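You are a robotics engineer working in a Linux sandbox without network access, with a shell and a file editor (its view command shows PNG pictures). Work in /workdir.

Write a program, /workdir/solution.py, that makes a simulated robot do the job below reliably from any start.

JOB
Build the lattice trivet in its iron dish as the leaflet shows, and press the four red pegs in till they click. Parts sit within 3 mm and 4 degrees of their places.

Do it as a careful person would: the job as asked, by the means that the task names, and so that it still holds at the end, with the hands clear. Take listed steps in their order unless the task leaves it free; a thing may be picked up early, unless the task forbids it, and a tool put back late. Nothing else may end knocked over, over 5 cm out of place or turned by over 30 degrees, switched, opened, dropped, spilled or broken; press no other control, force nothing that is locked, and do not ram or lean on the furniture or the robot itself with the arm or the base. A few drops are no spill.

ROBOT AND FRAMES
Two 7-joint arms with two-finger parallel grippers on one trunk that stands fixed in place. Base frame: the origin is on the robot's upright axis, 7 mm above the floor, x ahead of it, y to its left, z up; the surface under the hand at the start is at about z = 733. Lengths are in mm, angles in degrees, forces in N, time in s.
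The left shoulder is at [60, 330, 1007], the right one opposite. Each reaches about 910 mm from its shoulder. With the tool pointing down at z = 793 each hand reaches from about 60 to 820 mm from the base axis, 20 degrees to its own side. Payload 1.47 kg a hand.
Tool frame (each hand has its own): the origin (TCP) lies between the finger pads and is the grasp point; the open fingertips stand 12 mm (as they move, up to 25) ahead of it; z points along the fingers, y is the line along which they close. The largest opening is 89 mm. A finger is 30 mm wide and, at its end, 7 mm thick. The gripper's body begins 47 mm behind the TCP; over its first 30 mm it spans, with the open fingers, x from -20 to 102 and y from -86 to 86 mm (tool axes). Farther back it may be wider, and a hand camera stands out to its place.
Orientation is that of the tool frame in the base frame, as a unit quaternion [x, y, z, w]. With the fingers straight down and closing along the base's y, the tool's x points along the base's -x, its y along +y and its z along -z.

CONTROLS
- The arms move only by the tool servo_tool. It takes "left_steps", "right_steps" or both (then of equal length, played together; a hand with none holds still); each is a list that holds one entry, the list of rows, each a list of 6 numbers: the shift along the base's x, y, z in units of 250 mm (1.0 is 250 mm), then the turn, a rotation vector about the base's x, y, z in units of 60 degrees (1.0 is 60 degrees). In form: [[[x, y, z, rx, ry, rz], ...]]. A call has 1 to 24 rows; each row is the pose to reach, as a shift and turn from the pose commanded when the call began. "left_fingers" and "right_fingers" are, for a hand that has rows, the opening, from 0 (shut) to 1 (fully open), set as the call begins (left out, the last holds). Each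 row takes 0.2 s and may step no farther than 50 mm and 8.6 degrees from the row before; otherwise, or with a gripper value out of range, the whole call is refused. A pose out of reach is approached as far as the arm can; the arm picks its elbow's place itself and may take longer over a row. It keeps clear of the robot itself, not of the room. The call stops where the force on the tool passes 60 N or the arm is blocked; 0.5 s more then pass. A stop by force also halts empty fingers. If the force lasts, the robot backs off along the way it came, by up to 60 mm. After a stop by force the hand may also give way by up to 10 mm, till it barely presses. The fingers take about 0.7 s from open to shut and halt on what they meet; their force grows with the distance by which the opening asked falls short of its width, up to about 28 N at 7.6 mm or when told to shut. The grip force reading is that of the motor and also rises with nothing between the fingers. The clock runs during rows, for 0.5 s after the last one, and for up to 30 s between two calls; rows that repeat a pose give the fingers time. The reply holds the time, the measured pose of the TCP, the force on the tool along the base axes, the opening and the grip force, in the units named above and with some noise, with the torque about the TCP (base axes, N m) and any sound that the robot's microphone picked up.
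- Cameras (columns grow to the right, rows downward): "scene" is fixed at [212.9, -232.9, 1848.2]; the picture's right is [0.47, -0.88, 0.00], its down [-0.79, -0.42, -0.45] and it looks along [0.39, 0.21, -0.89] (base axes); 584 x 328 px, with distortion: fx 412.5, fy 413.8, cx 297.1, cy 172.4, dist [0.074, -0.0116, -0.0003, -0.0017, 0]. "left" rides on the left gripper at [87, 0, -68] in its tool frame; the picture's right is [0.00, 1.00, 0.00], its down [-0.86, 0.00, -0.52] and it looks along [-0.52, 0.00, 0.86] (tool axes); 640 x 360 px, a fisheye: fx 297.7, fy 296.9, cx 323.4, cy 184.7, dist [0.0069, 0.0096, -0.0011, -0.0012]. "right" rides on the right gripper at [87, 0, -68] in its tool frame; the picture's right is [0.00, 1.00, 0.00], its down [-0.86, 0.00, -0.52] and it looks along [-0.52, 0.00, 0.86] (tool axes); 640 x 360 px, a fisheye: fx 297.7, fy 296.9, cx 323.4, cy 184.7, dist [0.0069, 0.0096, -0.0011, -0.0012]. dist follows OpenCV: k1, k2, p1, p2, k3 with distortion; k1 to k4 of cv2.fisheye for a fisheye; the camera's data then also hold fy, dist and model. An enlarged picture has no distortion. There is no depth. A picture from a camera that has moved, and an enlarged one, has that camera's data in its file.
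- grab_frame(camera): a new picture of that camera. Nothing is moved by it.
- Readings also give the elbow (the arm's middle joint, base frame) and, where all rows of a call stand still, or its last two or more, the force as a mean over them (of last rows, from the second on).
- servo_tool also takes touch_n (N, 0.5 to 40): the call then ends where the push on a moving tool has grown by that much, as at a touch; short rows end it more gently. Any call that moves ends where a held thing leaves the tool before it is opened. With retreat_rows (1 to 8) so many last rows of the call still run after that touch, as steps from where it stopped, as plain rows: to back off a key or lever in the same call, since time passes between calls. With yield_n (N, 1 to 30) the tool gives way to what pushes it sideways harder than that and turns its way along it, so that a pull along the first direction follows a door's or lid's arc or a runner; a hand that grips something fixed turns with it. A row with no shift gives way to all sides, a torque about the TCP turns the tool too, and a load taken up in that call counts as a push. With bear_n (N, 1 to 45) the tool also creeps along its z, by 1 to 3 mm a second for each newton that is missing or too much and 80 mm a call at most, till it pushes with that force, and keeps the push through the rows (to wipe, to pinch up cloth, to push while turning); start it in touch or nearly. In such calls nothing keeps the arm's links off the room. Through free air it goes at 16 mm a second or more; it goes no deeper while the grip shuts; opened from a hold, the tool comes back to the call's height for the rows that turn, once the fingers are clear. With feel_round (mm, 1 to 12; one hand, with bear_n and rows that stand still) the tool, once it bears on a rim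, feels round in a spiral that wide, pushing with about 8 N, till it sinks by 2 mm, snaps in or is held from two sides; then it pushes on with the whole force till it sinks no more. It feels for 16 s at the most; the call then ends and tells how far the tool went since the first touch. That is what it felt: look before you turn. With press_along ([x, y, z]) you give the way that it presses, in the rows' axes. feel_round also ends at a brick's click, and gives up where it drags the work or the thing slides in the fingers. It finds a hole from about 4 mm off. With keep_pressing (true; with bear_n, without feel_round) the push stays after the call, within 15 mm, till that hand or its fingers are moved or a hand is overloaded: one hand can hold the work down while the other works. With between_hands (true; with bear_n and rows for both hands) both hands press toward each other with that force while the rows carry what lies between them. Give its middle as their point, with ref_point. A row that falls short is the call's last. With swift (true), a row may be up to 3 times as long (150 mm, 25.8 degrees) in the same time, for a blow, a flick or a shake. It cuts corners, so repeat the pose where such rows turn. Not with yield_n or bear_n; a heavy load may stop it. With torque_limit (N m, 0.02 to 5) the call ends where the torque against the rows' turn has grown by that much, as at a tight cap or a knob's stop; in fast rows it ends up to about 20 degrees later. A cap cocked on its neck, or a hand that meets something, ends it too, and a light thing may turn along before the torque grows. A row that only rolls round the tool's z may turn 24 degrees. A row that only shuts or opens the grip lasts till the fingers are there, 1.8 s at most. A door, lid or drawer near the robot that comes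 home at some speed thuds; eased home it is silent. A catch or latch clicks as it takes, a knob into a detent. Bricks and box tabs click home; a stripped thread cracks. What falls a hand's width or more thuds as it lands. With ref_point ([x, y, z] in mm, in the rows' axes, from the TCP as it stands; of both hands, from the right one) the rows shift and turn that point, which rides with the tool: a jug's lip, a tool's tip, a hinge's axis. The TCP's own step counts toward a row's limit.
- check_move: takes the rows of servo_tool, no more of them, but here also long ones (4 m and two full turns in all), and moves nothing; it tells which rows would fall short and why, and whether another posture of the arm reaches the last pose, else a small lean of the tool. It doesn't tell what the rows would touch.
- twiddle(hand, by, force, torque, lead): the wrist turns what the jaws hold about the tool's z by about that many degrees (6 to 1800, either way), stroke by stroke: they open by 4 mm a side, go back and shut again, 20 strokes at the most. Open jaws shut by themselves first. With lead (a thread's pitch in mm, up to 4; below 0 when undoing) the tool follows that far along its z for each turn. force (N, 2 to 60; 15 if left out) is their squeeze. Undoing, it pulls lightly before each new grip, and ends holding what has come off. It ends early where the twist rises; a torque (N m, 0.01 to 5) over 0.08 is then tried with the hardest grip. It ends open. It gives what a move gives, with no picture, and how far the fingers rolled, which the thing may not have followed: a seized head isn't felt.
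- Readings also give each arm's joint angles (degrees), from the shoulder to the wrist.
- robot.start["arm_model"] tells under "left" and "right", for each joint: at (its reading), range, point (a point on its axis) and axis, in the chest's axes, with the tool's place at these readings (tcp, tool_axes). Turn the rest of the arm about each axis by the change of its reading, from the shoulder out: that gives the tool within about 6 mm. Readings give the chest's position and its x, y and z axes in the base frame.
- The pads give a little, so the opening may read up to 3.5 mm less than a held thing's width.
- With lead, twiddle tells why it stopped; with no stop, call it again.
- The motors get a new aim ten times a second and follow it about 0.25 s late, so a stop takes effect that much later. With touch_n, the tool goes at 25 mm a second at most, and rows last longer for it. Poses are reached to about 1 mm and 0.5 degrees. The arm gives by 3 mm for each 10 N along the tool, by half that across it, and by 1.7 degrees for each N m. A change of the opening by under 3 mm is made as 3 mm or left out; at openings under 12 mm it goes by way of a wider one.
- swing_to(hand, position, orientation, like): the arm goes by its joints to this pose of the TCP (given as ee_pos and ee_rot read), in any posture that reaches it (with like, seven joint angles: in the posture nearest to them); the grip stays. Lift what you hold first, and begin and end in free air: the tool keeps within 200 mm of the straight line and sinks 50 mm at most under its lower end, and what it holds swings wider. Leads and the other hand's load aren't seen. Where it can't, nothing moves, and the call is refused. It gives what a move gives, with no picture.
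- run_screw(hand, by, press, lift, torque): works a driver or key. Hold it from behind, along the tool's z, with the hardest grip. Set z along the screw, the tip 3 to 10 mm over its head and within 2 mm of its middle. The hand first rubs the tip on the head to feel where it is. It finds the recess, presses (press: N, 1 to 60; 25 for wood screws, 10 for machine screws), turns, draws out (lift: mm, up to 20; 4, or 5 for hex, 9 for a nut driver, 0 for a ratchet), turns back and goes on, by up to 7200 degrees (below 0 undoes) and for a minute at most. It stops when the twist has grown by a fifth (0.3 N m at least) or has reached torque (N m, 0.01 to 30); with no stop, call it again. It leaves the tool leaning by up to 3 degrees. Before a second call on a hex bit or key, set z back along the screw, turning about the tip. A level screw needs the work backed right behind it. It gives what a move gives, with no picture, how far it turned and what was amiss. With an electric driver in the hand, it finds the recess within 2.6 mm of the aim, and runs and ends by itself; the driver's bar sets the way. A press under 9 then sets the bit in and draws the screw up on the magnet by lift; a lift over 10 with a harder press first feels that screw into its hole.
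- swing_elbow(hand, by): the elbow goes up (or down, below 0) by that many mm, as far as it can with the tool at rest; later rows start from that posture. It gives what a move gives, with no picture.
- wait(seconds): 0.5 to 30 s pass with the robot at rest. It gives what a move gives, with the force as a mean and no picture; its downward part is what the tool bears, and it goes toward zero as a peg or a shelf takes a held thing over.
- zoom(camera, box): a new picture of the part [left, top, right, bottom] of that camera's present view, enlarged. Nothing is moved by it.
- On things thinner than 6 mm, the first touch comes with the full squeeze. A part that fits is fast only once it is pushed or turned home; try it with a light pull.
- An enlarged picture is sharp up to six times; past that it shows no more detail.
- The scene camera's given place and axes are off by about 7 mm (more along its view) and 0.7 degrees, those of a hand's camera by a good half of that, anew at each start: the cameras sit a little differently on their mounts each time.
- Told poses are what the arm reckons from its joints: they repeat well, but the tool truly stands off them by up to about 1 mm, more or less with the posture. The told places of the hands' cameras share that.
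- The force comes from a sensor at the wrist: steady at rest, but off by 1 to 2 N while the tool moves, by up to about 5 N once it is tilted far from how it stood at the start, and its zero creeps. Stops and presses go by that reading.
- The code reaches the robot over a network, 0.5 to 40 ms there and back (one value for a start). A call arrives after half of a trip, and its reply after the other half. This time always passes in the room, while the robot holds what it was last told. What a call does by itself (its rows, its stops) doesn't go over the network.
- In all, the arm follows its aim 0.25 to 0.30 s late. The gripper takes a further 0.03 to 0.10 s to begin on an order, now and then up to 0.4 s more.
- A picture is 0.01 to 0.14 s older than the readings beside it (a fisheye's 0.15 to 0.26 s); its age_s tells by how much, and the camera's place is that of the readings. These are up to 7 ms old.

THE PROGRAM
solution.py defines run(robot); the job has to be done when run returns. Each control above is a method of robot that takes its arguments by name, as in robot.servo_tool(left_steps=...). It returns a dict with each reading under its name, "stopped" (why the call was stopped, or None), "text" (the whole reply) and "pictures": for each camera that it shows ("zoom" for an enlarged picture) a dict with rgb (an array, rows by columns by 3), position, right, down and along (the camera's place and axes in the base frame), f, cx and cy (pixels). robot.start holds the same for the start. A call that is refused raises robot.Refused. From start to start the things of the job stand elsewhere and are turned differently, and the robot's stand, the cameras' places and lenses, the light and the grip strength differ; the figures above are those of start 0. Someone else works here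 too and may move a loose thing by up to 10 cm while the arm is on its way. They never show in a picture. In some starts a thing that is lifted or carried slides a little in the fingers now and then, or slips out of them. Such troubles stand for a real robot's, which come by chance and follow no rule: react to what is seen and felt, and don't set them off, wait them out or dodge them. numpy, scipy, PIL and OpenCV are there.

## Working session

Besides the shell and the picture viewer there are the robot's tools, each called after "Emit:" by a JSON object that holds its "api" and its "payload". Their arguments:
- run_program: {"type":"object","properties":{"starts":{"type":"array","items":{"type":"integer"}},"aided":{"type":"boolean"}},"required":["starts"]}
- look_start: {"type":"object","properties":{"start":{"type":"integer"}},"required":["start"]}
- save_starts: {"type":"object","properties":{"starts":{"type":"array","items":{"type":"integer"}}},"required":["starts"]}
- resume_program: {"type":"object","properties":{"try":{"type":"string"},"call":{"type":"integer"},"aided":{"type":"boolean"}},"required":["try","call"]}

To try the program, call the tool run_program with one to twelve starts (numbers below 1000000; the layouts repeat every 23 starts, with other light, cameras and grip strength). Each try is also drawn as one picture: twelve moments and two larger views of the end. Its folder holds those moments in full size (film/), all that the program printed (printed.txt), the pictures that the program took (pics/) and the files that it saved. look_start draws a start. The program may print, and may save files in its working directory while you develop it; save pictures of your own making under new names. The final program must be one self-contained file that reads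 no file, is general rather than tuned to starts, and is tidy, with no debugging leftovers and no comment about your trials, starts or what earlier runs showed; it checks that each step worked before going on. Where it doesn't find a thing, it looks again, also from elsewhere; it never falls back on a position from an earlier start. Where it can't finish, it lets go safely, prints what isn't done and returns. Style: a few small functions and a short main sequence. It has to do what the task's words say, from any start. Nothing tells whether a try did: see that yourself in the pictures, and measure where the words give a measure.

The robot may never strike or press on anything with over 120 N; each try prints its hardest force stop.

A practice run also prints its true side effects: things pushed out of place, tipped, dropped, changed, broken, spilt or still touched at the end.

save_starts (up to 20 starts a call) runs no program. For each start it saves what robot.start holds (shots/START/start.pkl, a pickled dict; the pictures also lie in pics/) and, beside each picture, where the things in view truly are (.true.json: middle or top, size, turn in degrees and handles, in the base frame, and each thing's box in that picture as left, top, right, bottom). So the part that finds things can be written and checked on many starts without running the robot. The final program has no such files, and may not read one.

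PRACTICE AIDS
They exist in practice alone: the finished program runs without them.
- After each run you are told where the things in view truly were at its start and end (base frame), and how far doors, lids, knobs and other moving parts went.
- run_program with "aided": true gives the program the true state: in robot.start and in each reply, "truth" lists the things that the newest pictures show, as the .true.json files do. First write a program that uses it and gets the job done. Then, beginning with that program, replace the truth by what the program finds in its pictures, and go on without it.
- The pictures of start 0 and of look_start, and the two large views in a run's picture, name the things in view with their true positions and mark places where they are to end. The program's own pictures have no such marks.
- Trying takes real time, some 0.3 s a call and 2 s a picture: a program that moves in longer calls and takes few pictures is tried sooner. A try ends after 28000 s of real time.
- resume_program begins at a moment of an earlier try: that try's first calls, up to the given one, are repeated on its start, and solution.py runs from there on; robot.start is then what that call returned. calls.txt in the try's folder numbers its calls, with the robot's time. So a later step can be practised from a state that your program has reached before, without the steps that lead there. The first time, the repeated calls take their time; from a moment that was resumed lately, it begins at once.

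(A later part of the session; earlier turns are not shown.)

```bash
cd /workdir && ls && wc -l src/*.py && cat build.sh && cat src/80_fish.py src/90_main.py
```

```text
build.sh
dev
lg.sh
pics
resume.sh
runs
shots
solution.py
src
start0
tile.py
truth.py
   89 src/10_geometry.py
   87 src/20_arm.py
   58 src/30_camera.py
  152 src/32_shapes.py
   85 src/34_fit.py
  157 src/40_motion.py
  107 src/50_survey.py
  181 src/52_find.py
   83 src/54_bench.py
  221 src/60_plan.py
  238 src/70_handle.py
   60 src/80_fish.py
   49 src/90_main.py
 1567 total
cd /workdir; if [ "$1" = final ]; then cat src/*.py > solution.py; else cat src/*.py dev/debug.py $@ > solution.py; fi; python -c "import solution"
# ---------------------------------------------------------------- pegs that have fallen into the lattice

# The lattice's gaps in the dish, each as a frame at the top of one wall with y leading away from that wall.
GAPS = [half @ shift(x, y, LATTICE_TOP) @ rot('z', -90)
        for half in rot('z', [0, 180]) for x in (-64, -16, 80) for y in both_ways(26, 80, 92)]
SCOOP = Grip(shift(0, 27.5, fingertip(38) - 10) @ FINGERS_DOWN, 2 * STEM_RADIUS, play=32)


def lift_out(arms, bench, step):
    """Takes a slat out of the lattice again and lays it aside."""
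    shape, place = LEAFLET[step]
    bench.built.discard(step)
    bench.pressed.discard(step)
    bench.loose.append(Thing(shape, bench.dish.pose @ place))
    arm = take_easiest(itertools.product(arms, bench.loose[-1:]), plan_taking)
    if not arm:
        raise Trouble(f'the {shape.name} cannot be lifted out')
    set_down(arm)


def scoop(arms, bench, gap):
    """Reaches into a gap with one finger along its wall, drawing a peg that lies there aside, and grasps that peg."""
    reach = min(try_reach(arm, SCOOP, bench.dish.pose @ gap @ SCOOP.pose @ half, bench.fixtures.data)
                for arm in arms for half in rot('z', [0, 180]))
    if not reach:
        raise Trouble('no hand reaches the gap that a peg fell into')
    arm, in_dish = reach.arm, inv(bench.dish.pose) @ reach.tool
    arm.other.park()
    arm.set_fingers(SCOOP.opening)
    arm.travel(shift(z=HOVER) @ reach.tool)
    for sideways in (0, 0, 1.5, -1.5, 0, 0):
        tool = look_at_dish(arm) @ in_dish @ shift(sideways)
        arm.move(shift(z=15) @ tool, opening=SCOOP.opening, touch_n=4)
        arm.move(shift(z=-4) @ tool, step=1.5, touch_n=3)
        if arm.pose[2, 3] > tool[2, 3] + 3:
            arm.bear(2, aside=16 * (bench.dish.pose @ gap)[:2, 1])
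        else:
            arm.set_fingers(0)
        arm.rise(HOVER)
        if STEM_RADIUS < arm.opening < SCOOP.opening - 3:
            arm.grip = Grip(inv(PEG.rests[1]) @ shift(z=fingertip(arm.opening) + 6) @ FINGERS_DOWN, arm.opening)
            arm.held = Thing(PEG, inv(arm.grip.pose))
            return arm
    raise Trouble('a peg cannot be got out of the lattice')


def clear_lattice(arms, bench):
    """Brings a peg that lies in a gap of the lattice back to the bench."""
    for peg in (part for part in bench.loose if part.shape is PEG):
        head = apply(inv(bench.dish.pose) @ peg.pose, [0, 0, HEAD_HEIGHT / 2])
        if norm(head[:2]) < 113 and head[2] < LATTICE_TOP:
            gap = min(GAPS, key=lambda gap: norm(apply(gap, [0, 20, 0]) - head))
            for step, (shape, place) in enumerate(LEAFLET):
                if step in bench.built and Thing(shape, place).distance(apply(gap, [0, 40, -5])) < 0:
                    lift_out(arms, bench, step)
            bench.lifted = PEG
            set_down(scoop(arms, bench, gap))
            raise Trouble('a peg had to be fished out of the lattice')


# ---------------------------------------------------------------- the job

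PATIENCE = 5


def free_hands(arms):
    """Brings both hands clear of the work and of each other, with nothing in them."""
    for arm in sorted(arms, key=lambda arm: bool(arm.held)):
        with suppress(Trouble):
            arm.rest()
        if norm(arm.pose[:3, 3] - arm.other.pose[:3, 3]) < 90:
            arm.move(arm.aim @ shift(z=-HOVER), step=10)
        elif arm.pose[2, 3] < arm.bench.z + 90:
            arm.rise(HOVER)
        if arm.held:
            set_down(arm)
        arm.park()


def build(arms, bench):
    """Does the leaflet's steps that are still to do, in their order."""
    for step in range(len(LEAFLET)):
        if step not in bench.built:
            put_in_place(fetch(arms, bench, step), step)
        if step not in bench.pressed:
            press_home(arms, bench, step)


def run(robot):
    bench = Bench()
    arms = left, right = Arm(robot, 'left', bench), Arm(robot, 'right', bench)
    left.other, right.other = right, left
    setbacks = []
    while len(bench.pressed) < len(LEAFLET) and setbacks.count(len(bench.pressed)) < PATIENCE:
        try:
            if setbacks:
                free_hands(arms)
            survey(arms, bench, offset=(0, 30, -30)[len(setbacks) % 3])
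            clear_lattice(arms, bench)
            build(arms, bench)
        except Trouble as trouble:
            print(f'Setback: {trouble}.')
            setbacks.append(len(bench.pressed))
    with suppress(Trouble):
        free_hands(arms)
    undone = [shape.name for step, (shape, _) in enumerate(LEAFLET) if step not in bench.pressed]
    print(f'Not done: {", ".join(undone)}.' if undone else 'Done: the lattice is built and all four pegs have clicked.')
```

```bash
cd /workdir && cat src/70_handle.py src/40_motion.py
```

```text
# ---------------------------------------------------------------- handling the parts

HARDEST_BEARING = 45
PRESS_FORCES = (13, 22, 28, 33, 38, 42, 45, 45, 45, 55)


def look_at_part(arm, part):
    """The part as it lies under the hovering hand."""
    view = arm.look(part.position, part.shape.view_angle)
    head = apply(part.pose, [0, 0, HEAD_HEIGHT / 2])
    if part.shape is PEG and head[2] < arm.bench.z + HEAD_RADIUS + 1.5:
        seen = peg_at(np.r_[head[:2], arm.bench.z], [view])
    else:
        seen = fit([part], [view], ON_BENCH, blockers=arm.bench.things(without=part))
    if seen.match < LEAST_MATCH:
        raise Trouble(f'the {part.shape.name} is no longer where it was')
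    return seen


def close_on(arm, shape, grip):
    arm.set_fingers(0)
    if not -4 < arm.opening - grip.width < 2.5:
        arm.set_fingers(max(arm.opening, grip.width) + PLAY)
        raise Trouble(f'the {arm.name} hand got no proper hold of the {shape.name}')
    arm.held, arm.grip = Thing(shape, inv(grip.pose)), grip


def release(arm):
    arm.held = None
    arm.set_fingers(arm.grip.opening)


def take_easiest(choices, plan):
    """Picks up the part, with the arm, for which plan finds the easiest reach; returns that arm if there is one."""
    reach, part = min(((plan(arm, part), part) for arm, part in choices), key=lambda c: c[0], default=(Reach(), None))
    return take(reach.arm, part, reach, plan) if reach else None


def take(arm, part, reach, plan):
    """Picks a part up after a last look from just above it, and plans anew if it lies otherwise than thought."""
    arm.other.park()
    arm.set_fingers(LOOK_OPENING)
    for _ in range(3):
        arm.travel(shift(z=HOVER) @ reach.tool)
        seen = look_at_part(arm, part)
        arm.bench.loose[arm.bench.loose.index(part)] = seen
        tool = seen.pose @ inv(part.pose) @ reach.tool
        if abs(part.pose[2, 2]) > 0.9 and part.shape is PEG:
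            tool = shift(*seen.position - part.position) @ reach.tool
        if norm(seen.position - part.position) < 4 and norm(twist_to(tool, reach.tool)) < 10:
            break
        part, reach = seen, plan(arm, seen)
        if not reach:
            raise Trouble(f'the {part.shape.name} cannot be reached any more')
    arm.set_fingers(reach.grip.opening)
    arm.move(shift(z=30) @ tool, touch_n=4)
    if arm.move(tool, touch_n=4) and arm.pose[2, 3] > tool[2, 3] + 3:
        raise Trouble(f'the fingers met something above the {part.shape.name}')
    arm.bench.lifted = part.shape
    close_on(arm, part.shape, reach.grip)
    arm.bench.loose.remove(seen)
    arm.rise(HOVER)
    return arm


def look_at_load(holder, onlooker, doubt):
    """Finds out how a held part sits between the fingers; a slat that is not where expected may have swivelled."""
    shape, pads, fits = holder.held.shape, shift(z=fingertip(holder.opening) - 8), []
    view = onlooker.look(holder.load().position, shape.view_angle)
    hand = [] if onlooker is holder else [Thing(Shape('hand', None, hand_boxes(holder.grip.width)), holder.pose)]
    for swivel in [0] if shape is PEG else both_ways(0, 7, 14, 21):
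        pose = holder.pose @ pads @ rot('y', swivel) @ inv(pads) @ holder.held.pose
        fits.append(fit([Thing(shape, pose)], [view], doubt, holder.pose, hand))
        if fits[-1].match > 0.5:
            break
    seen = max(fits, key=lambda thing: thing.match)
    return seen if seen.match > 0.3 else holder.load()


def look_in_hand(arm):
    arm.held = Thing(arm.held.shape, inv(arm.pose) @ look_at_load(arm, arm, (2, 0.7, 1, 0.3, 3, 0.3)).pose)


def hand_over(giver, puts):
    """Passes the held part to the other hand, which takes it so that it can make one of the puts."""
    taker = giver.other
    look_in_hand(giver)
    meeting = plan_meeting(giver, puts)
    if not meeting:
        raise Trouble(f'the hands find no way to pass the {giver.held.shape.name}')
    giver.travel(meeting.tool)
    look_in_hand(giver)
    part, grip = giver.load(), meeting.grip
    taker.set_fingers(LOOK_OPENING)
    taker.travel(part.pose @ grip.pose @ shift(z=-HOVER))
    part = look_at_load(giver, taker, (1, 1, 1, 1, 1.5, 1))
    taker.set_fingers(grip.opening)
    if taker.move(part.pose @ grip.pose, touch_n=4):
        raise Trouble('the hands touched while passing a part')
    close_on(taker, part.shape, grip)
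    release(giver)
    giver.move(giver.aim @ shift(z=-HOVER), step=10)
    giver.park()
    return taker


def look_at_dish(arm):
    """Finds the dish anew from just above it; returns the frame of the lattice in it."""
    bench, blockers = arm.bench, [arm.load()] if arm.held else []
    view = arm.look((bench.dish.position + apply(arm.pose, [0, 0, 90])) / 2)
    dish = fit([bench.dish] + bench.lattice(), [view], (2, 2, 0.7, 0.15, 0.15, 0.7), blockers=blockers)
    if dish.match < 0.3:
        raise Trouble('the dish is no longer where it was')
    bench.dish = Thing(DISH, shift(*dish.position[:2], bench.z) @ rot('z', heading(dish.pose[:3, 0])))
    if not bench.built:
        return dish.pose
    parts = bench.lattice(dish.pose)
    first = fit(parts, [view], (1, 0.3, 0.05, 0.02, 0.02, 0.2), dish.pose, blockers)
    return first.pose @ inv(parts[0].pose) @ dish.pose


def push_till_click(arm, forces):
    """Pushes down with rising forces until a click is heard, then eases off, all the while giving way to side loads."""
    def bear(newtons):
        arm.bear(newtons, aside=0.3 * (arm.force - unloaded)[:2])

    unloaded = arm.force
    for force in forces:
        if force > HARDEST_BEARING:
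            arm.move(shift(z=-12) @ arm.aim, step=1.5, touch_n=force - HARDEST_BEARING)
        bear(force := min(force, HARDEST_BEARING))
        if arm.bench.click_heard:
            break
    for newtons in (force, force / 2, 2):
        bear(newtons)


def settle_slat(arm, z):
    """Lets a slat that has touched down find its notches; tells whether the tool got near to height z."""
    if arm.pose[2, 3] > z + 1.5:
        arm.bear(4, feel_round=3)
    return arm.pose[2, 3] < z + 3.5


def settle_peg(arm, z):
    """Lets a peg that has touched down find its hole and pushes it up to the catch; tells whether it got there."""
    arm.bear(6)
    if arm.pose[2, 3] > z + 13:
        arm.bear(12, feel_round=3)
    if arm.pose[2, 3] < z + 15:
        push_till_click(arm, PRESS_FORCES[:2])
    return arm.pose[2, 3] < z + 8.5


def lower_into(arm, seat):
    """Lowers the held part until it sits; where it lands on an edge, tries a little to each side."""
    settle = settle_peg if arm.held.shape is PEG else settle_slat
    for x, y in ((0, 0), (3, 0), (-3, 0), (0, 3), (0, -3)):
        aside = shift(*(seat[:2, :2] @ [x, y])) @ seat
        arm.move(shift(z=26) @ aside, touch_n=4)
        arm.move(shift(z=-4) @ aside, step=2, touch_n=4)
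        if settle(arm, seat[2, 3]):
            return
        arm.rise(seat[2, 3] + 26 - arm.aim[2, 3])
    raise Trouble(f'the {arm.held.shape.name} does not go into its place')


def put_in_place(arm, step):
    """Carries the held part to the dish and lets it go in its place."""
    bench, (shape, place) = arm.bench, LEAFLET[step]
    reach = reach_to_put(arm, arm.grip, shape, bench.dish.pose @ place, bench.points())
    if not reach:
        raise Trouble(f'the place of the {shape.name} is out of reach')
    place = inv(bench.dish.pose) @ shift(z=-3) @ reach.tool @ inv(arm.grip.pose)
    arm.travel(shift(z=HOVER) @ reach.tool)
    look_in_hand(arm)
    lower_into(arm, look_at_dish(arm) @ place @ inv(arm.held.pose))
    release(arm)
    arm.rise(HOVER)
    bench.built.add(step)


def set_down(arm):
    """Lays the held part on a free spot, or else on whatever is under it."""
    reach = plan_setting_down(arm)
    if reach:
        arm.travel(shift(z=HOVER) @ reach.tool)
        arm.bench.loose.append(Thing(arm.held.shape, shift(z=-3) @ reach.tool @ inv(arm.grip.pose)))
    arm.move(shift(z=arm.bench.z - arm.load().points()[:, 2].min() - 2) @ arm.aim, step=3, touch_n=3)
    release(arm)
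    arm.rise(HOVER)


def press_home(arms, bench, step):
    """Presses a part down with the shut fingers: a slat must then lie at its height, and a peg must have clicked."""
    shape, place = LEAFLET[step]
    reach = min(plan_pressing(arm, Thing(shape, bench.dish.pose @ place)) for arm in arms)
    if not reach:
        raise Trouble(f'no hand can press on the {shape.name}')
    arm, on_top = reach.arm, inv(bench.dish.pose) @ shift(z=-3) @ reach.tool
    arm.other.park()
    arm.travel(shift(z=HOVER) @ reach.tool)
    arm.set_fingers(0)
    home = look_at_dish(arm) @ on_top
    arm.move(shift(z=30) @ home, touch_n=4)
    if arm.move(shift(z=-5) @ home, step=3, touch_n=3):
        push_till_click(arm, PRESS_FORCES) if shape is PEG else arm.bear(6)
    proud = arm.pose[2, 3] - home[2, 3]
    arm.rise(HOVER)
    print('PRESS', step, bench.click_heard, proud)
    if not -3.5 < proud < (STEM_LENGTH - 3 if shape is PEG else 2.7):
        bench.built.remove(step)
        raise Trouble(f'the {shape.name} is not in its place')
    if shape is PEG and not bench.click_heard:
        raise Trouble('a peg did not click')
    bench.click_heard = False
    bench.pressed.add(step)


def fetch(arms, bench, step):
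    """Gets the part for a step into a hand that can put it in its place; returns that arm."""
    shape, goal = LEAFLET[step][0], bench.dish.pose @ LEAFLET[step][1]
    for _ in range(3):
        parts = [part for part in bench.loose if part.shape is shape]
        in_the_way = [part for part in parts if shape is not PEG and part.position[2] > bench.z + 13]
        choices = list(itertools.product(arms, in_the_way or parts))
        if not choices:
            raise Trouble(f'no {shape.name} is to be seen')
        if arm := take_easiest(choices, lambda arm, part: plan_direct(arm, part, goal)):
            return arm
        puts = {arm: ways_to_put(arm, shape, goal) for arm in arms}
        if arm := take_easiest(choices, lambda arm, part: plan_giving(arm, part, puts[arm.other])):
            return hand_over(arm, puts[arm.other])
        if arm := take_easiest(choices, plan_taking):
            set_down(arm)
    raise Trouble(f'no hand can bring a {shape.name} to its place')


# ---------------------------------------------------------------- moving

class Arm(Kinematics):
    """One arm with its gripper and camera."""

    def __init__(self, robot, name, bench):
        start = robot.start
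        super().__init__(np.add(start['chest position'], start['arm_model'][name]['point'][0]), name == 'left')
        self.robot, self.name, self.bench = robot, name, bench
        self.other = None
        self.held, self.grip = None, None
        self.note(start)
        self.aim = self.pose
        self.lens = start['pictures'][name]
        self.mount = inv(self.pose) @ camera_pose(self.lens)
        self.mount_error = np.eye(4)

    def note(self, reply):
        self.reply = reply
        self.pose = shift(*reply[self.name + '_ee_pos'])
        self.pose[:3, :3] = Rotation.from_quat(reply[self.name + '_ee_rot']).as_matrix()
        self.joints = np.array(reply[self.name + '_joint angles'])
        self.force = np.array(reply[self.name + '_ft_force'])
        self.opening = reply[self.name + '_grip_width']
        self.bench.click_heard |= bool(re.search('heard.*(snap|click)', reply['text']))
        if self.held and self.opening < self.grip.width / 2:
            lost, self.held, self.aim = self.held, None, self.pose
            raise Trouble(f'the {lost.shape.name} slipped out of the {self.name} hand')

    def rest(self, seconds=0.5):
        self.note(self.robot.wait(seconds=seconds))

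    def move(self, goal, step=25.0, opening=None, still=0, **options):
        """Moves in a straight line; tells whether something stopped the hand on its way."""
        start, twist = self.aim, twist_to(goal, self.aim)
        count = int(max(norm(twist[:3]) / step, norm(twist[3:]) / 6)) + 1
        shares = np.minimum(np.arange(1, count + still + 1) / count, 1)[:24]
        options[self.name + '_steps'] = [np.outer(shares, twist / [250, 250, 250, 60, 60, 60]).tolist()]
        if opening is not None:
            options[self.name + '_fingers'] = float(min(opening / FULL_OPENING, 1))
        self.note(self.robot.servo_tool(**options))
        stopped, share = self.reply['stopped'], shares[-1]
        if stopped:
            share = (self.pose[:3, 3] - start[:3, 3]) @ twist[:3] / max(twist[:3] @ twist[:3], 1e-6)
        self.aim = from_twist(np.r_[start[:3, 3], 0, 0, 0] + share * twist) @ shift(*-start[:3, 3]) @ start
        if 'measured one' in (stopped or '') or norm(self.aim[:3, 3] - self.pose[:3, 3]) > 20:
            self.aim = self.pose
        if not stopped and share < 1:
            return self.move(goal, step, still=still, **options)
        return bool(stopped)

    def rise(self, height):
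        self.move(shift(z=height) @ self.aim, step=10)
        self.aim = self.pose

    def bear(self, force, aside=(0, 0), **options):
        """Bears down with a force on what the hand touches."""
        self.move(shift(*aside) @ self.aim, still=8, bear_n=force, press_along=[0, 0, -1], **options)
        self.aim = shift(z=self.pose[2, 3] - self.aim[2, 3]) @ self.aim

    def set_fingers(self, opening):
        self.move(self.aim, opening=opening, still=2)

    def load(self):
        """The held part in the base frame."""
        return Thing(self.held.shape, self.pose @ self.held.pose)

    def room(self, joints, other_joints=None, loaded=True):
        """For each posture, how far the arm stays from the surroundings and from the other arm."""
        centres, radii = self.balls(joints, held=loaded and self.held)
        others, other_radii = self.other.balls(self.other.joints if other_joints is None else other_joints)
        to_other = (norm(centres[:, :, None] - others[0]) - other_radii).min(2)
        return (np.minimum(self.bench.distance(centres), to_other) - radii).min(1)

    def best_posture(self, pose):
        """The easiest clear posture for a tool pose and its cost; the cost is infinite if there is none."""
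        q = self.postures(pose)
        if not len(q):
            return None, np.inf
        centres, radii = self.balls(q, hand=False)
        room = (self.bench.distance(centres) - radii).min(1)
        slack = abs(q[:, None] - JOINT_RANGE).min((1, 2))
        cost = ((q[:, 2] / 50) ** 2 + (q[:, 4] / 110) ** 2 + (q[:, 6] / 130) ** 4 + (np.maximum(8 - slack, 0) / 5) ** 2
                + (np.maximum(45 - q[:, 3], 0) / 12) ** 2 + (np.maximum(70 - room, 0) / 25) ** 2)
        cost[room < 15] = np.inf
        return q[cost.argmin()], cost.min()

    def way_is_clear(self, stops):
        """Whether swinging through these postures comes no nearer to anything than its ends do."""
        path = np.vstack([np.linspace(a, b, 25) for a, b in zip([self.joints] + stops, stops)])
        room = self.room(path)
        return room.min() > min(20, room[0] - 2, max(room[-1] - 2, -5))

    def swing(self, pose, joints, splits=2):
        """Goes to a pose by the joints; a swing that the robot finds too wide is made in halves."""
        try:
            self.note(self.robot.swing_to(hand=self.name, position=pose[:3, 3].tolist(), like=joints.tolist(),
                                          orientation=Rotation.from_matrix(pose[:3, :3]).as_quat().tolist()))
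        except self.robot.Refused as refusal:
            if not splits:
                raise Trouble(f'the {self.name} arm cannot swing: {refusal}') from refusal
            halfway = (self.joints + joints) / 2
            self.swing(self.frames(halfway)[-1][0], halfway, splits - 1)
            self.swing(pose, joints, splits - 1)
        self.aim = self.pose if self.reply['stopped'] else pose
        if self.reply['stopped']:
            raise Trouble(f'the {self.name} arm was stopped: {self.reply["stopped"]}')

    def stops_between(self, goal, joints, bow):
        """Postures on a line to the goal that bows out by a vector."""
        count = max(int(abs(joints - self.joints).max() / 45) + 1, 2 + (norm(bow) > 45))
        for share in np.arange(1, count) / count:
            between = self.joints + share * (joints - self.joints)
            pose = self.frames(between)[-1][0]
            pose[:3, 3] = (1 - share) * self.aim[:3, 3] + share * goal[:3, 3] + bow * np.sin(np.pi * share)
            yield min(self.postures(pose), key=lambda q: norm(q - between), default=between)

    def routes(self, goal, joints):
        """Lists of postures by which to reach the goal, the lowest and most direct first."""
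        yield []
        bows = np.array(list(itertools.product((0, -90, -200), (0, 90, -90), (15, 60, 150))))
        for bow in bows[norm(bows * [1, 1, 2]).argsort()]:
            yield list(self.stops_between(goal, joints, bow))

    def travel(self, goal):
        """Goes to a pose in free air by a way that is clear of everything known."""
        joints, cost = self.best_posture(goal)
        for route in self.routes(goal, joints) if cost < np.inf else ():
            if self.way_is_clear(route + [joints]):
                for stop in route:
                    self.swing(self.frames(stop)[-1][0], stop)
                return self.swing(goal, joints)
        raise Trouble(f'the {self.name} arm has no clear way to {goal[:3, 3].round()}')

    def home(self):
        y = max(self.shoulder[1] * 1.5, self.bench.right_end(380) + 170)
        return tool_down((380, y, self.bench.z + 230), 0)

    def parked_posture(self):
        return np.array([heading(self.home()[:3, 3] - self.shoulder), -25, 0, 140, 0, 65, 0]) * self.signs

    def park(self):
        if norm(twist_to(self.home(), self.aim)) > 25:
            self.travel(self.home())

    def look(self, target, half_angle=90):
        """Enlarges a square of the camera's view about a point, as wide as the view allows."""
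        self.rest()
        ray = apply(inv(self.pose @ self.mount @ self.mount_error), target)
        off_axis = ray[:2] * np.arctan2(norm(ray[:2]), ray[2]) / max(norm(ray[:2]), 1e-6)
        size = np.array(self.lens['rgb'].shape[1::-1])
        half = min(int(self.lens['f'] * np.radians(half_angle)), size[1] // 2)
        centre = np.clip(self.lens['f'] * off_axis + [self.lens['cx'], self.lens['cy']], half, size - half)
        reply = self.robot.zoom(camera=self.name, box=np.r_[centre - half, centre + half].astype(int).tolist())
        return View(reply['pictures']['zoom'], self.name, self.mount, self.mount_error, self.opening)
```

```bash
cd /workdir && cat src/10_geometry.py src/20_arm.py src/30_camera.py src/32_shapes.py src/34_fit.py
```

```text
"""Builds the lattice trivet: three maple slats, four walnut slats, four pegs.

Lengths are in mm, angles in degrees, and a pose is a 4 x 4 matrix.
"""
import itertools
import re
from contextlib import suppress
from dataclasses import dataclass

import cv2
import numpy as np
from scipy import fft, ndimage
from scipy.optimize import least_squares
from scipy.spatial import cKDTree
from scipy.spatial.transform import Rotation


class Trouble(Exception):
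    """A step that did not work out."""


# ---------------------------------------------------------------- geometry

def rot(axis, degrees):
    """Pose, or array of poses, turned about one coordinate axis."""
    angle = np.radians(degrees)
    i, j = {'x': (1, 2), 'y': (2, 0), 'z': (0, 1)}[axis]
    pose = np.tile(np.eye(4), np.shape(angle) + (1, 1))
    pose[..., i, i] = pose[..., j, j] = np.cos(angle)
    pose[..., j, i], pose[..., i, j] = np.sin(angle), -np.sin(angle)
    return pose


def shift(x=0.0, y=0.0, z=0.0):
    pose = np.eye(4)
    pose[:3, 3] = x, y, z
    return pose


def from_twist(twist):
    """Pose from a shift and a rotation vector."""
    pose = shift(*twist[:3])
    pose[:3, :3] = cv2.Rodrigues(np.radians(twist[3:6]))[0]
    return pose


def twist_to(goal, start):
    """Shift and rotation vector, in base axes, that lead from start to goal."""
    turn = Rotation.from_matrix(goal[:3, :3] @ start[:3, :3].T)
    return np.r_[goal[:3, 3] - start[:3, 3], turn.as_rotvec(degrees=True)]


def inv(pose):
    return np.linalg.inv(pose)


def apply(pose, points):
    return np.asarray(points) @ pose[:3, :3].T + pose[:3, 3]


def norm(vectors):
    return np.linalg.norm(vectors, axis=-1)


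def heading(vector):
    return np.degrees(np.arctan2(vector[..., 1], vector[..., 0]))


def box(x, y, z):
    """Box as its low and high corner; a single number is a half width."""
    return np.array([sorted(s) if np.ndim(s) else (-s, s) for s in (x, y, z)], float).T


def corners(bounds):
    return np.array(list(itertools.product(*bounds.T)))


def box_distance(bounds, points):
    """Distance of points from a box, negative inside it."""
    out = np.maximum(bounds[0] - points, points - bounds[1])
    return norm(np.maximum(out, 0)) + np.minimum(out.max(-1), 0)


def grid(x_range, y_range, step, z=0.0):
    """Points of a level grid; rows run along x and columns along y."""
    x, y = np.meshgrid(np.arange(*x_range, step), np.arange(*y_range, step), indexing='ij')
    return np.stack([x, y, np.full(x.shape, z)], -1).astype(np.float32)


# ---------------------------------------------------------------- the robot's shape

FULL_OPENING = 89.0
FINGERS_DOWN = rot('x', 180)
UPPER_ARM = np.array([52.5, 0, 293.0])
FOREARM = np.array([-77.5, 0, 342.5])
WRIST = np.array([-76.0, 0, 246.8])
JOINT_RANGE = np.array([[-105, -65, -85, 30, -140, -30, -160], [105, 108, 85, 165, 140, 108, 160]])
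# Balls (x, y, z, radius) that wrap the links after joints 3, 4, 5 and 6 of the right arm, and the hand.
LINK_BALLS = [np.array(balls, float) for balls in (
    [[0, 0, 170, 55], [52, 0, 293, 60], [52, -65, 293, 66]],
    [[-65, -55, 75, 62], [-77, 0, 165, 52]],
    [[0, -45, -90, 48], [0, -50, 0, 52], [0, 0, 0, 52]],
    [[-76, 0, 10, 50], [-76, 0, 75, 55]],
    [[0, 0, 5, 24], [0, 25, -60, 40], [0, -25, -60, 40], [0, 0, -110, 62], [96, 0, -87, 25], [58, 0, -112, 15]])]


def fingertip(opening):
    """How far the fingertips stand ahead of the TCP."""
    return np.sqrt(54.7 ** 2 - (opening / 2 - 8.7) ** 2) - 29.7


def hand_boxes(opening, closed_to=None):
    """Boxes in the tool frame that wrap the hand while it closes from one opening to another."""
    closed_to = opening if closed_to is None else closed_to
    inner, outer, tip = closed_to / 2, opening / 2, fingertip(closed_to)
    boxes = [box((38, 117), 16, (-125, -69)), box((-60, 38), 56, (-200, -88)), box(24, 56, (-90, -47))]
    for side in (-1, 1):
        boxes += [box(16, (side * inner, side * (outer + 7)), (tip - 45, tip)),
                  box(9, (side * inner, side * (outer + 14)), (tip - 45, tip - 11)),
                  box(16, (side * inner, side * (outer + 22)), (-50, tip - 43)),
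                  box(8, (side * inner, side * (0.72 * outer + 54)), (-75, tip - 57))]
    return boxes


def tool_down(position, camera_heading, lean=0.0):
    """Tool pose with the fingers down, leaning toward the side that the camera is on."""
    return shift(*position) @ rot('z', camera_heading) @ rot('y', -lean) @ FINGERS_DOWN


class Kinematics:
    """Joint geometry of one arm; the left arm mirrors the right."""

    def __init__(self, shoulder, mirrored):
        self.shoulder = shoulder
        self.signs = np.array([-1, 1, -1, 1, -1, 1, -1] if mirrored else [1] * 7)
        self.link_balls = [balls * [1, self.signs[0], 1, 1] for balls in LINK_BALLS]

    def frames(self, joints):
        q = (np.atleast_2d(joints) * self.signs).T
        third = shift(*self.shoulder) @ rot('z', q[0]) @ rot('y', q[1]) @ rot('z', q[2])
        fourth = third @ shift(*UPPER_ARM) @ rot('y', q[3])
        fifth = fourth @ shift(*FOREARM) @ rot('z', q[4])
        sixth = fifth @ rot('y', q[5])
        return third, fourth, fifth, sixth, sixth @ shift(*WRIST) @ rot('z', q[6] + 180)

    def balls(self, joints, hand=True, held=None):
        """Centres (posture, ball, xyz) and radii of the balls that wrap the arm and what it holds."""
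        load = [np.c_[apply(held.pose, held.shape.balls[:, :3]), held.shape.balls[:, 3]]] if held else []
        groups = self.link_balls[:4] + ([np.vstack([self.link_balls[4], *load])] if hand else [])
        centres = [balls[:, :3] @ frame[:, :3, :3].transpose(0, 2, 1) + frame[:, None, :3, 3]
                   for balls, frame in zip(groups, self.frames(joints))]
        return np.concatenate(centres, 1), np.vstack(groups)[:, 3]

    def postures(self, pose):
        """Joint angles that put the tool at a pose, for all settings of the last joint."""
        q7 = np.repeat(np.arange(-160, 161, 1.5), 2)
        branch = np.resize([1, -1], len(q7))
        sixth = (pose @ rot('z', 180 - q7))[:, :3, :3]
        wrist = pose[:3, 3] - self.shoulder - sixth @ WRIST
        upper, fore = norm(UPPER_ARM), norm(FOREARM)
        bend = (norm(wrist) ** 2 - upper ** 2 - fore ** 2) / (2 * upper * fore)
        q4 = np.degrees(np.arccos(UPPER_ARM @ FOREARM / upper / fore) + np.arccos(bend.clip(-1, 1)))
        in_fourth = rot('y', -q4)[:, :3, :3] @ UPPER_ARM + FOREARM
        in_sixth = np.einsum('nji,nj->ni', sixth, wrist)
        rise = in_fourth[:, 2] / norm(in_sixth[:, ::2])
        q6 = branch * np.degrees(np.arccos(rise.clip(-1, 1))) - heading(in_sixth[:, [2, 0]])
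        q5 = heading(in_fourth) - heading(np.einsum('nij,nj->ni', rot('y', q6)[:, :3, :3], in_sixth))
        third = sixth @ (rot('y', -q6) @ rot('z', -q5) @ rot('y', -q4))[:, :3, :3]
        q2 = np.degrees(np.arccos(third[:, 2, 2].clip(-1, 1)))
        q = np.c_[heading(third[:, :, 2]), q2, heading(third[:, 2] * [-1, 1, 1]), q4, q5, q6, q7]
        q = q[(abs(bend) < 1) & (abs(rise) < 1)]
        q = np.r_[q, q * [1, -1, 1, 1, 1, 1, 1] + [180, 0, 180, 0, 0, 0, 0]]
        q = (q * self.signs + 180) % 360 - 180
        return q[((q >= JOINT_RANGE[0]) & (q <= JOINT_RANGE[1])).all(1)]


# ---------------------------------------------------------------- pictures

class View:
    """An enlarged (pinhole) picture of a hand camera."""

    def __init__(self, picture, hand, mount, mount_error, opening):
        self.hand, self.rgb, self.opening = hand, picture['rgb'], opening
        self.focal, self.centre = picture['f'], np.array([picture['cx'], picture['cy']])
        self.told = camera_pose(picture)
        self.tool = self.told @ inv(mount)
        self.pose = self.told @ mount_error
        self.tone = np.log(self.rgb.astype(np.float32) + 12)
        self.mask_hand(7 if np.allclose(mount_error, np.eye(4)) else 1)

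    def project(self, points):
        local = apply(inv(self.pose), points)
        return (local[..., :2] / np.maximum(local[..., 2:], 1) * self.focal + self.centre).astype(np.float32)

    def at_height(self, pixels, z):
        """Points at height z that these pixels show."""
        rays = np.c_[(pixels - self.centre) / self.focal, np.ones(len(pixels))] @ self.pose[:3, :3].T
        return self.pose[:3, 3] + rays * (z - self.pose[2, 3]) / rays[:, 2:]

    def mask_hand(self, margin):
        """Marks the pixels that the hand itself does not cover."""
        self.clear = np.ones(self.rgb.shape[:2], np.uint8)
        for bounds in hand_boxes(self.opening)[2:]:
            outline = self.project(apply(self.tool, corners(bounds + [[-margin], [margin]])))
            cv2.fillConvexPoly(self.clear, cv2.convexHull(outline.clip(-2e4, 2e4).astype(np.int32)), 0)

    def sample(self, points, image=None):
        """Values of an image of this view at a 2-D array of points, and which of them are in sight."""
        return self.read(self.project(points), image)

    def read(self, pixels, image=None):
        image = self.tone if image is None else image
        return (cv2.remap(image, pixels, None, cv2.INTER_LINEAR, borderMode=cv2.BORDER_REPLICATE),
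                cv2.remap(self.clear, pixels, None, cv2.INTER_NEAREST) > 0)


def camera_pose(picture):
    pose = shift(*picture['position'])
    axes = np.array([picture['right'], picture['down'], picture['along']]).T
    pose[:3, :3] = Rotation.from_matrix(axes).as_matrix()
    return pose


def blur(image, sigma):
    return cv2.GaussianBlur(image, (0, 0), sigma)


def texture(tone):
    """Fine detail of a picture, with its contrast evened out."""
    grey = tone.mean(2)
    detail = blur(grey, 0.9) - blur(grey, 3.5)
    return detail / np.sqrt(blur(detail ** 2, 4) + 0.006 ** 2)


# ---------------------------------------------------------------- the parts of the kit

SLAT_WIDTH, SLAT_HEIGHT, HOLE_RADIUS = 16.0, 20.0, 3.4
MAPLE_ROWS = (-52.0, 0.0, 52.0)
WALNUT_ROWS = (-72.0, -24.0, 24.0, 72.0)
DISH_FLOOR, DISH_RIM = 7.0, 13.0
LATTICE_TOP = DISH_FLOOR + SLAT_HEIGHT
HEAD_RADIUS, HEAD_HEIGHT, STEM_RADIUS, STEM_LENGTH = 9.0, 11.0, 3.0, 18.5


def chain(points, longest=22.0):
    """Short edges (edge, end, xyz) along a polyline."""
    runs = [np.linspace(a, b, int(norm(np.subtract(b, a)) // longest) + 2) for a, b in zip(points[:-1], points[1:])]
    return np.concatenate([np.stack([run[:-1], run[1:]], 1) for run in runs])


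def circle(radius, z, count, x=0.0):
    """Edges tangent to a level circle."""
    half = 0.5 * np.pi * radius / count
    return np.array([apply(shift(x, 0, z) @ turn, [(radius, -half, 0), (radius, half, 0)])
                     for turn in rot('z', np.arange(count) * 360 / count)])


def prism(profile, half_width):
    """Edges of a closed (x, z) outline drawn out along y."""
    faces = [chain([(x, y, z) for x, z in profile + profile[:1]]) for y in (-half_width, half_width)]
    return np.concatenate(faces + [chain([(x, -half_width, z), (x, half_width, z)]) for x, z in profile])


def fill(bounds, step=4.0):
    """Points that fill a box."""
    axes = [np.linspace(low, high, int((high - low) / step) + 2) for low, high in bounds.T]
    return np.stack(np.meshgrid(*axes), -1).reshape(-1, 3)


class Shape:
    """A rigid thing: the edges that show in pictures, the boxes that make up its body, and the ways it can lie."""
    view_angle = 35

    def __init__(self, name, lines, boxes, rests=(np.eye(4),)):
        self.name, self.lines, self.boxes, self.rests = name, lines, boxes, rests
        self.points = np.vstack([fill(bounds) for bounds in boxes])

    def edges(self, eye):
        return self.lines

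    def distance(self, points):
        return np.min([box_distance(bounds, points) for bounds in self.boxes], 0)


class Slat(Shape):
    """Origin in the middle, x along it and z up as built: maple has its notches up, walnut down."""

    def __init__(self, name, length, holes=False):
        self.length, self.maple = length, 'maple' in name
        notches, up = (WALNUT_ROWS, 10) if self.maple else (MAPLE_ROWS, -10)
        end = length / 2
        cuts = [(x + dx, z) for x in notches for dx, z in ((-9.3, up), (-8.4, 0), (8.4, 0), (9.3, up))]
        lines = [prism([(end, up), (end, -up), (-end, -up), (-end, up)] + cuts, SLAT_WIDTH / 2)]
        self.holes = (notches[0], notches[-1]) if holes else ()
        lines += [circle(HOLE_RADIUS, z, 4, x) for x in self.holes for z in (0, -up)]
        teeth = np.reshape([-end] + [x for x, z in cuts if z] + [end], (-1, 2))
        boxes = [box(end, SLAT_WIDTH / 2, (0, -up))] + [box(x, SLAT_WIDTH / 2, SLAT_HEIGHT / 2) for x in teeth]
        rests = [shift(z=(SLAT_WIDTH if roll % 180 else SLAT_HEIGHT) / 2) @ rot('x', roll) for roll in (0, 90, 180, 270)]
        super().__init__(name, np.concatenate(lines), boxes, rests)
        self.balls = np.array([(x, 0, 0, 16) for x in np.linspace(8 - end, end - 8, 7)])
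        self.top = SLAT_HEIGHT / 2

    def distance(self, points):
        return np.max([super().distance(points)] + [HOLE_RADIUS - norm(points[..., :2] - [x, 0]) for x in self.holes], 0)


class Peg(Shape):
    """Origin under the head, z from the tip toward the head."""
    view_angle = 16

    def __init__(self):
        lines = [circle(HEAD_RADIUS, z, 14) for z in (0, HEAD_HEIGHT)] + [circle(1.8, -STEM_LENGTH, 5)]
        super().__init__('red peg', np.concatenate(lines), [box(8, 8, (0, HEAD_HEIGHT)), box(3, 3, (-STEM_LENGTH, 0))])
        self.rounds = ((HEAD_RADIUS, 0, HEAD_HEIGHT), (STEM_RADIUS, 2 - STEM_LENGTH, 0))
        self.balls = np.array([(0, 0, 0, 16.0)])
        self.top = HEAD_HEIGHT
        lying = shift(-HEAD_HEIGHT / 2, 0, HEAD_RADIUS) @ rot('y', 90)
        self.rests = [shift(z=HEAD_HEIGHT) @ rot('x', 180), lying, lying @ rot('z', 180), shift(z=STEM_LENGTH)]

    def edges(self, eye):
        sides = [chain(apply(rot('z', heading(eye) + side), [(radius, 0, low), (radius, 0, high)]), 6)
                 for radius, low, high in self.rounds for side in (-90, 90)]
        return np.concatenate([self.lines] + sides)

    def distance(self, points):
        out, z = norm(points[..., :2]), points[..., 2]
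        return np.min([np.max([out - radius, low - z, z - high], 0) for radius, low, high in self.rounds], 0)


class Dish(Shape):
    """Origin under the middle, x through the handles."""

    def __init__(self):
        lines = [circle(120.1, DISH_RIM, 40), circle(113.2, DISH_RIM, 40), circle(112.9, DISH_FLOOR, 40)]
        for x, y, side in itertools.product((-48, 48), MAPLE_ROWS, (-1, 1)):
            lug = [(-6, 10), (6, 10), (6, 13), (-6, 13), (-6, 10)]
            lines.append(chain([(x + dx, y + side * dy, 12) for dx, dy in lug]))
        handle = [((122, 32.7), (139, 29.3)), ((122, 24.8), (136, 22)), ((141.5, 0), (141.5, 13)), ((150, 0), (150, 13))]
        for edge, mirror in itertools.product(handle, itertools.product((-1, 1), (-1, 1), (1,))):
            lines.append(chain([(x, y, 12) for x, y in edge], 7) * mirror)
        super().__init__('dish', np.concatenate(lines), [box(80, 80, (0, DISH_FLOOR))])
        rim = [circle(radius, DISH_RIM, 180)[:, 0] for radius in (113, 120)]
        handles = [fill(box((side * 120, side * 152), 33, (16, 17))) for side in (-1, 1)]
        floor = [circle(radius, DISH_FLOOR, radius)[:, 0] for radius in range(4, 113, 6)]
        self.points = np.vstack([self.lines.reshape(-1, 3)] + rim + handles + floor)


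LONG_MAPLE, SHORT_MAPLE = Slat('long maple slat', 221), Slat('short maple slat', 187, holes=True)
LONG_WALNUT, SHORT_WALNUT = Slat('long walnut slat', 212), Slat('short walnut slat', 154, holes=True)
PEG, DISH = Peg(), Dish()
BLOCK = Shape('peg block', prism([(100, 11), (100, -11), (-100, -11), (-100, 11)], 18), [box(100, 18, 11)],
              [shift(z=11), shift(z=18) @ rot('x', 90)])

# The leaflet's steps in their order: each part and its place in the dish.
LEAFLET = (
    [(shape, shift(0, y, DISH_FLOOR + 10)) for shape, y in ((LONG_MAPLE, 0), (SHORT_MAPLE, 52), (SHORT_MAPLE, -52))]
    + [(shape, shift(x, 0, DISH_FLOOR + 10) @ rot('z', 90))
       for shape, x in ((LONG_WALNUT, -24), (LONG_WALNUT, 24), (SHORT_WALNUT, -72), (SHORT_WALNUT, 72))]
    + [(PEG, shift(x, y, LATTICE_TOP)) for y in (52, -52) for x in (-72, 72)])


@dataclass(eq=False)
class Thing:
    """A shape at a pose. match (0 to 1) tells how well pictures bore its edges out; merit also grows with their number."""
    shape: Shape
    pose: np.ndarray
    match: float = 0.0
    merit: float = 0.0

    @property
    def position(self):
        return self.pose[:3, 3]

    def points(self):
        return apply(self.pose, self.shape.points)

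    def distance(self, points):
        return self.shape.distance(apply(inv(self.pose), points))

    def cuts_into(self, others):
        return any((other.distance(self.points()) < -2).mean() > 0.03 for other in others)

    def gap(self, other):
        return cKDTree(self.points()).query(other.points(), distance_upper_bound=10)[0].min()


# ---------------------------------------------------------------- fitting shapes to pictures

def visible_edges(things, view, blockers):
    """The edges of the things, in the base frame, that nothing hides from the camera."""
    eye = view.pose[:3, 3]
    edges = np.concatenate([apply(t.pose, t.shape.edges(apply(inv(t.pose), eye))) for t in things])
    ends = view.project(edges)
    edges = edges[view.sample(edges)[1].all(1) & (norm(ends[:, 1] - ends[:, 0]) > 1.5)]
    middles = edges.mean(1)[:, None]
    rays = middles + (eye - middles) / norm(eye - middles)[..., None] * np.linspace(1, 10, 22)[:, None] ** 2
    hidden = [(thing.distance(rays) < -0.1).any(1) for thing in (*things, *blockers)]
    return edges[~np.any(hidden, 0)]


def edge_readings(edges, view, pivot, reach):
    """For each edge: how it shifts sideways as the thing moves, and the offsets (mm) and strengths of
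    the steps in colour near it."""
    ends, middles = view.project(edges), edges.mean(1)
    across = (ends[:, 1] - ends[:, 0])[:, ::-1] * [1, -1]
    across /= norm(across)[:, None]
    pixel_size = norm(middles - view.pose[:3, 3]) / view.focal
    span = int(reach / np.median(pixel_size)) + 4
    along = np.linspace(ends[:, 0], ends[:, 1], 12, axis=1)[:, 1:-1]
    pixels = (along[:, :, None] + np.arange(-span, span + 1)[:, None] * across[:, None, None]).astype(np.float32)
    tone, seen = view.read(pixels.reshape(-1, 2 * span + 1, 2))
    profile = tone.reshape(len(edges), 10, -1, 3).mean(1)
    steps = norm(ndimage.gaussian_filter1d(profile, 0.9, axis=1, order=1)) * 3
    low, mid, high = steps[:, :-2], steps[:, 1:-1], steps[:, 2:]
    peaks = mid * ((mid > low) & (mid >= high) & seen.reshape(len(edges), 10, -1).all(1)[:, 1:-1])
    places = np.arange(1 - span, span) + (0.5 * (high - low) / np.maximum(2 * mid - low - high, 1e-6)).clip(-1, 1)
    strongest = np.argsort(-peaks, 1)[:, :7]
    peaks, places = (np.take_along_axis(values, strongest, 1) for values in (peaks, places))
    nudged = [view.project(pivot + apply(from_twist(unit * 0.2), middles - pivot)) for unit in np.eye(6)]
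    slopes = ((nudged - view.project(middles)) * across).sum(2).T * pixel_size[:, None] / 0.2
    return slopes, places * pixel_size[:, None], peaks ** 2 / (peaks ** 2 + 0.12 ** 2), np.hypot(0.3, 0.7 * pixel_size)


def agreement(readings, twists, slack):
    """For each trial twist and edge, how well the nearest step agrees and where that step lies."""
    slopes, places, strengths, blurs = readings
    misses = (places - (twists @ slopes.T)[..., None]) / np.hypot(blurs, slack)[:, None]
    scores = strengths * np.exp(-0.5 * misses ** 2)
    return scores.max(2), places[np.arange(len(places)), scores.argmax(2)]


def best_twist(readings, doubt, spent, spread):
    """The small motion that lays the most edges on steps, having regard to the motion already spent."""
    slopes = readings[0]
    trials = np.random.default_rng(0).normal(size=(1200, 6)) * np.linspace(0, spread, 1200)[:, None] ** 0.5 * doubt
    trials = trials[np.argsort(-agreement(readings, trials, 1.2)[0].sum(1))[:24]]
    for slack in (1.2, 0.9, 0.6, 0.4, 0.2, 0, 0, 0):
        weights, places = agreement(readings, trials, slack)
        weighted = slopes.T * (weights / readings[3] ** 2)[:, None]
        pull = weighted @ places[..., None] - (spent / doubt ** 2)[:, None]
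        trials = np.linalg.solve(weighted @ slopes + np.diag(doubt ** -2), pull)[..., 0]
    scores = agreement(readings, trials, 0)[0]
    best = np.argmax(scores.sum(1) - 0.25 * norm((trials + spent) / doubt) ** 2)
    return trials[best], scores[best]


def fit(things, views, doubt, axes=np.eye(4), blockers=()):
    """Moves things as one body until their edges lie on those in the views; returns the first of them.

    doubt holds the likely error along and about each of the given axes.
    """
    doubt, spent = np.array(doubt, float), np.zeros(6)
    to_base = np.kron(np.eye(2), axes[:3, :3])
    lever = np.radians(norm(things[0].shape.points).max())
    for spread, reach in ((1.5, 2.5 * doubt[:3].max() + 1.5 * lever * doubt[3:].max()), (0.05, 3)):
        pivot = things[0].position
        in_sight = [(visible_edges(things, view, blockers), view) for view in views]
        in_sight = [(edges, view) for edges, view in in_sight if len(edges) > 4]
        if not in_sight:
            return Thing(things[0].shape, things[0].pose)
        slopes, *rest = map(np.concatenate, zip(*(edge_readings(*sight, pivot, reach) for sight in in_sight)))
        twist, scores = best_twist((slopes @ to_base, *rest), doubt, spent, spread)
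        spent += twist
        motion = shift(*pivot) @ from_twist(to_base @ twist) @ shift(*-pivot)
        things = [Thing(t.shape, motion @ t.pose) for t in things]
    along = np.vstack([edges.mean(1) for edges, _ in in_sight]) @ things[0].pose[:3, 0]
    weakest = min(stretch.mean() for stretch in np.array_split(scores[along.argsort()], int(np.ptp(along) / 35) + 1))
    match = (scores.mean() + weakest) / 2
    return Thing(things[0].shape, things[0].pose, match, match ** 2 * (scores - 0.35).sum() / len(in_sight))
```

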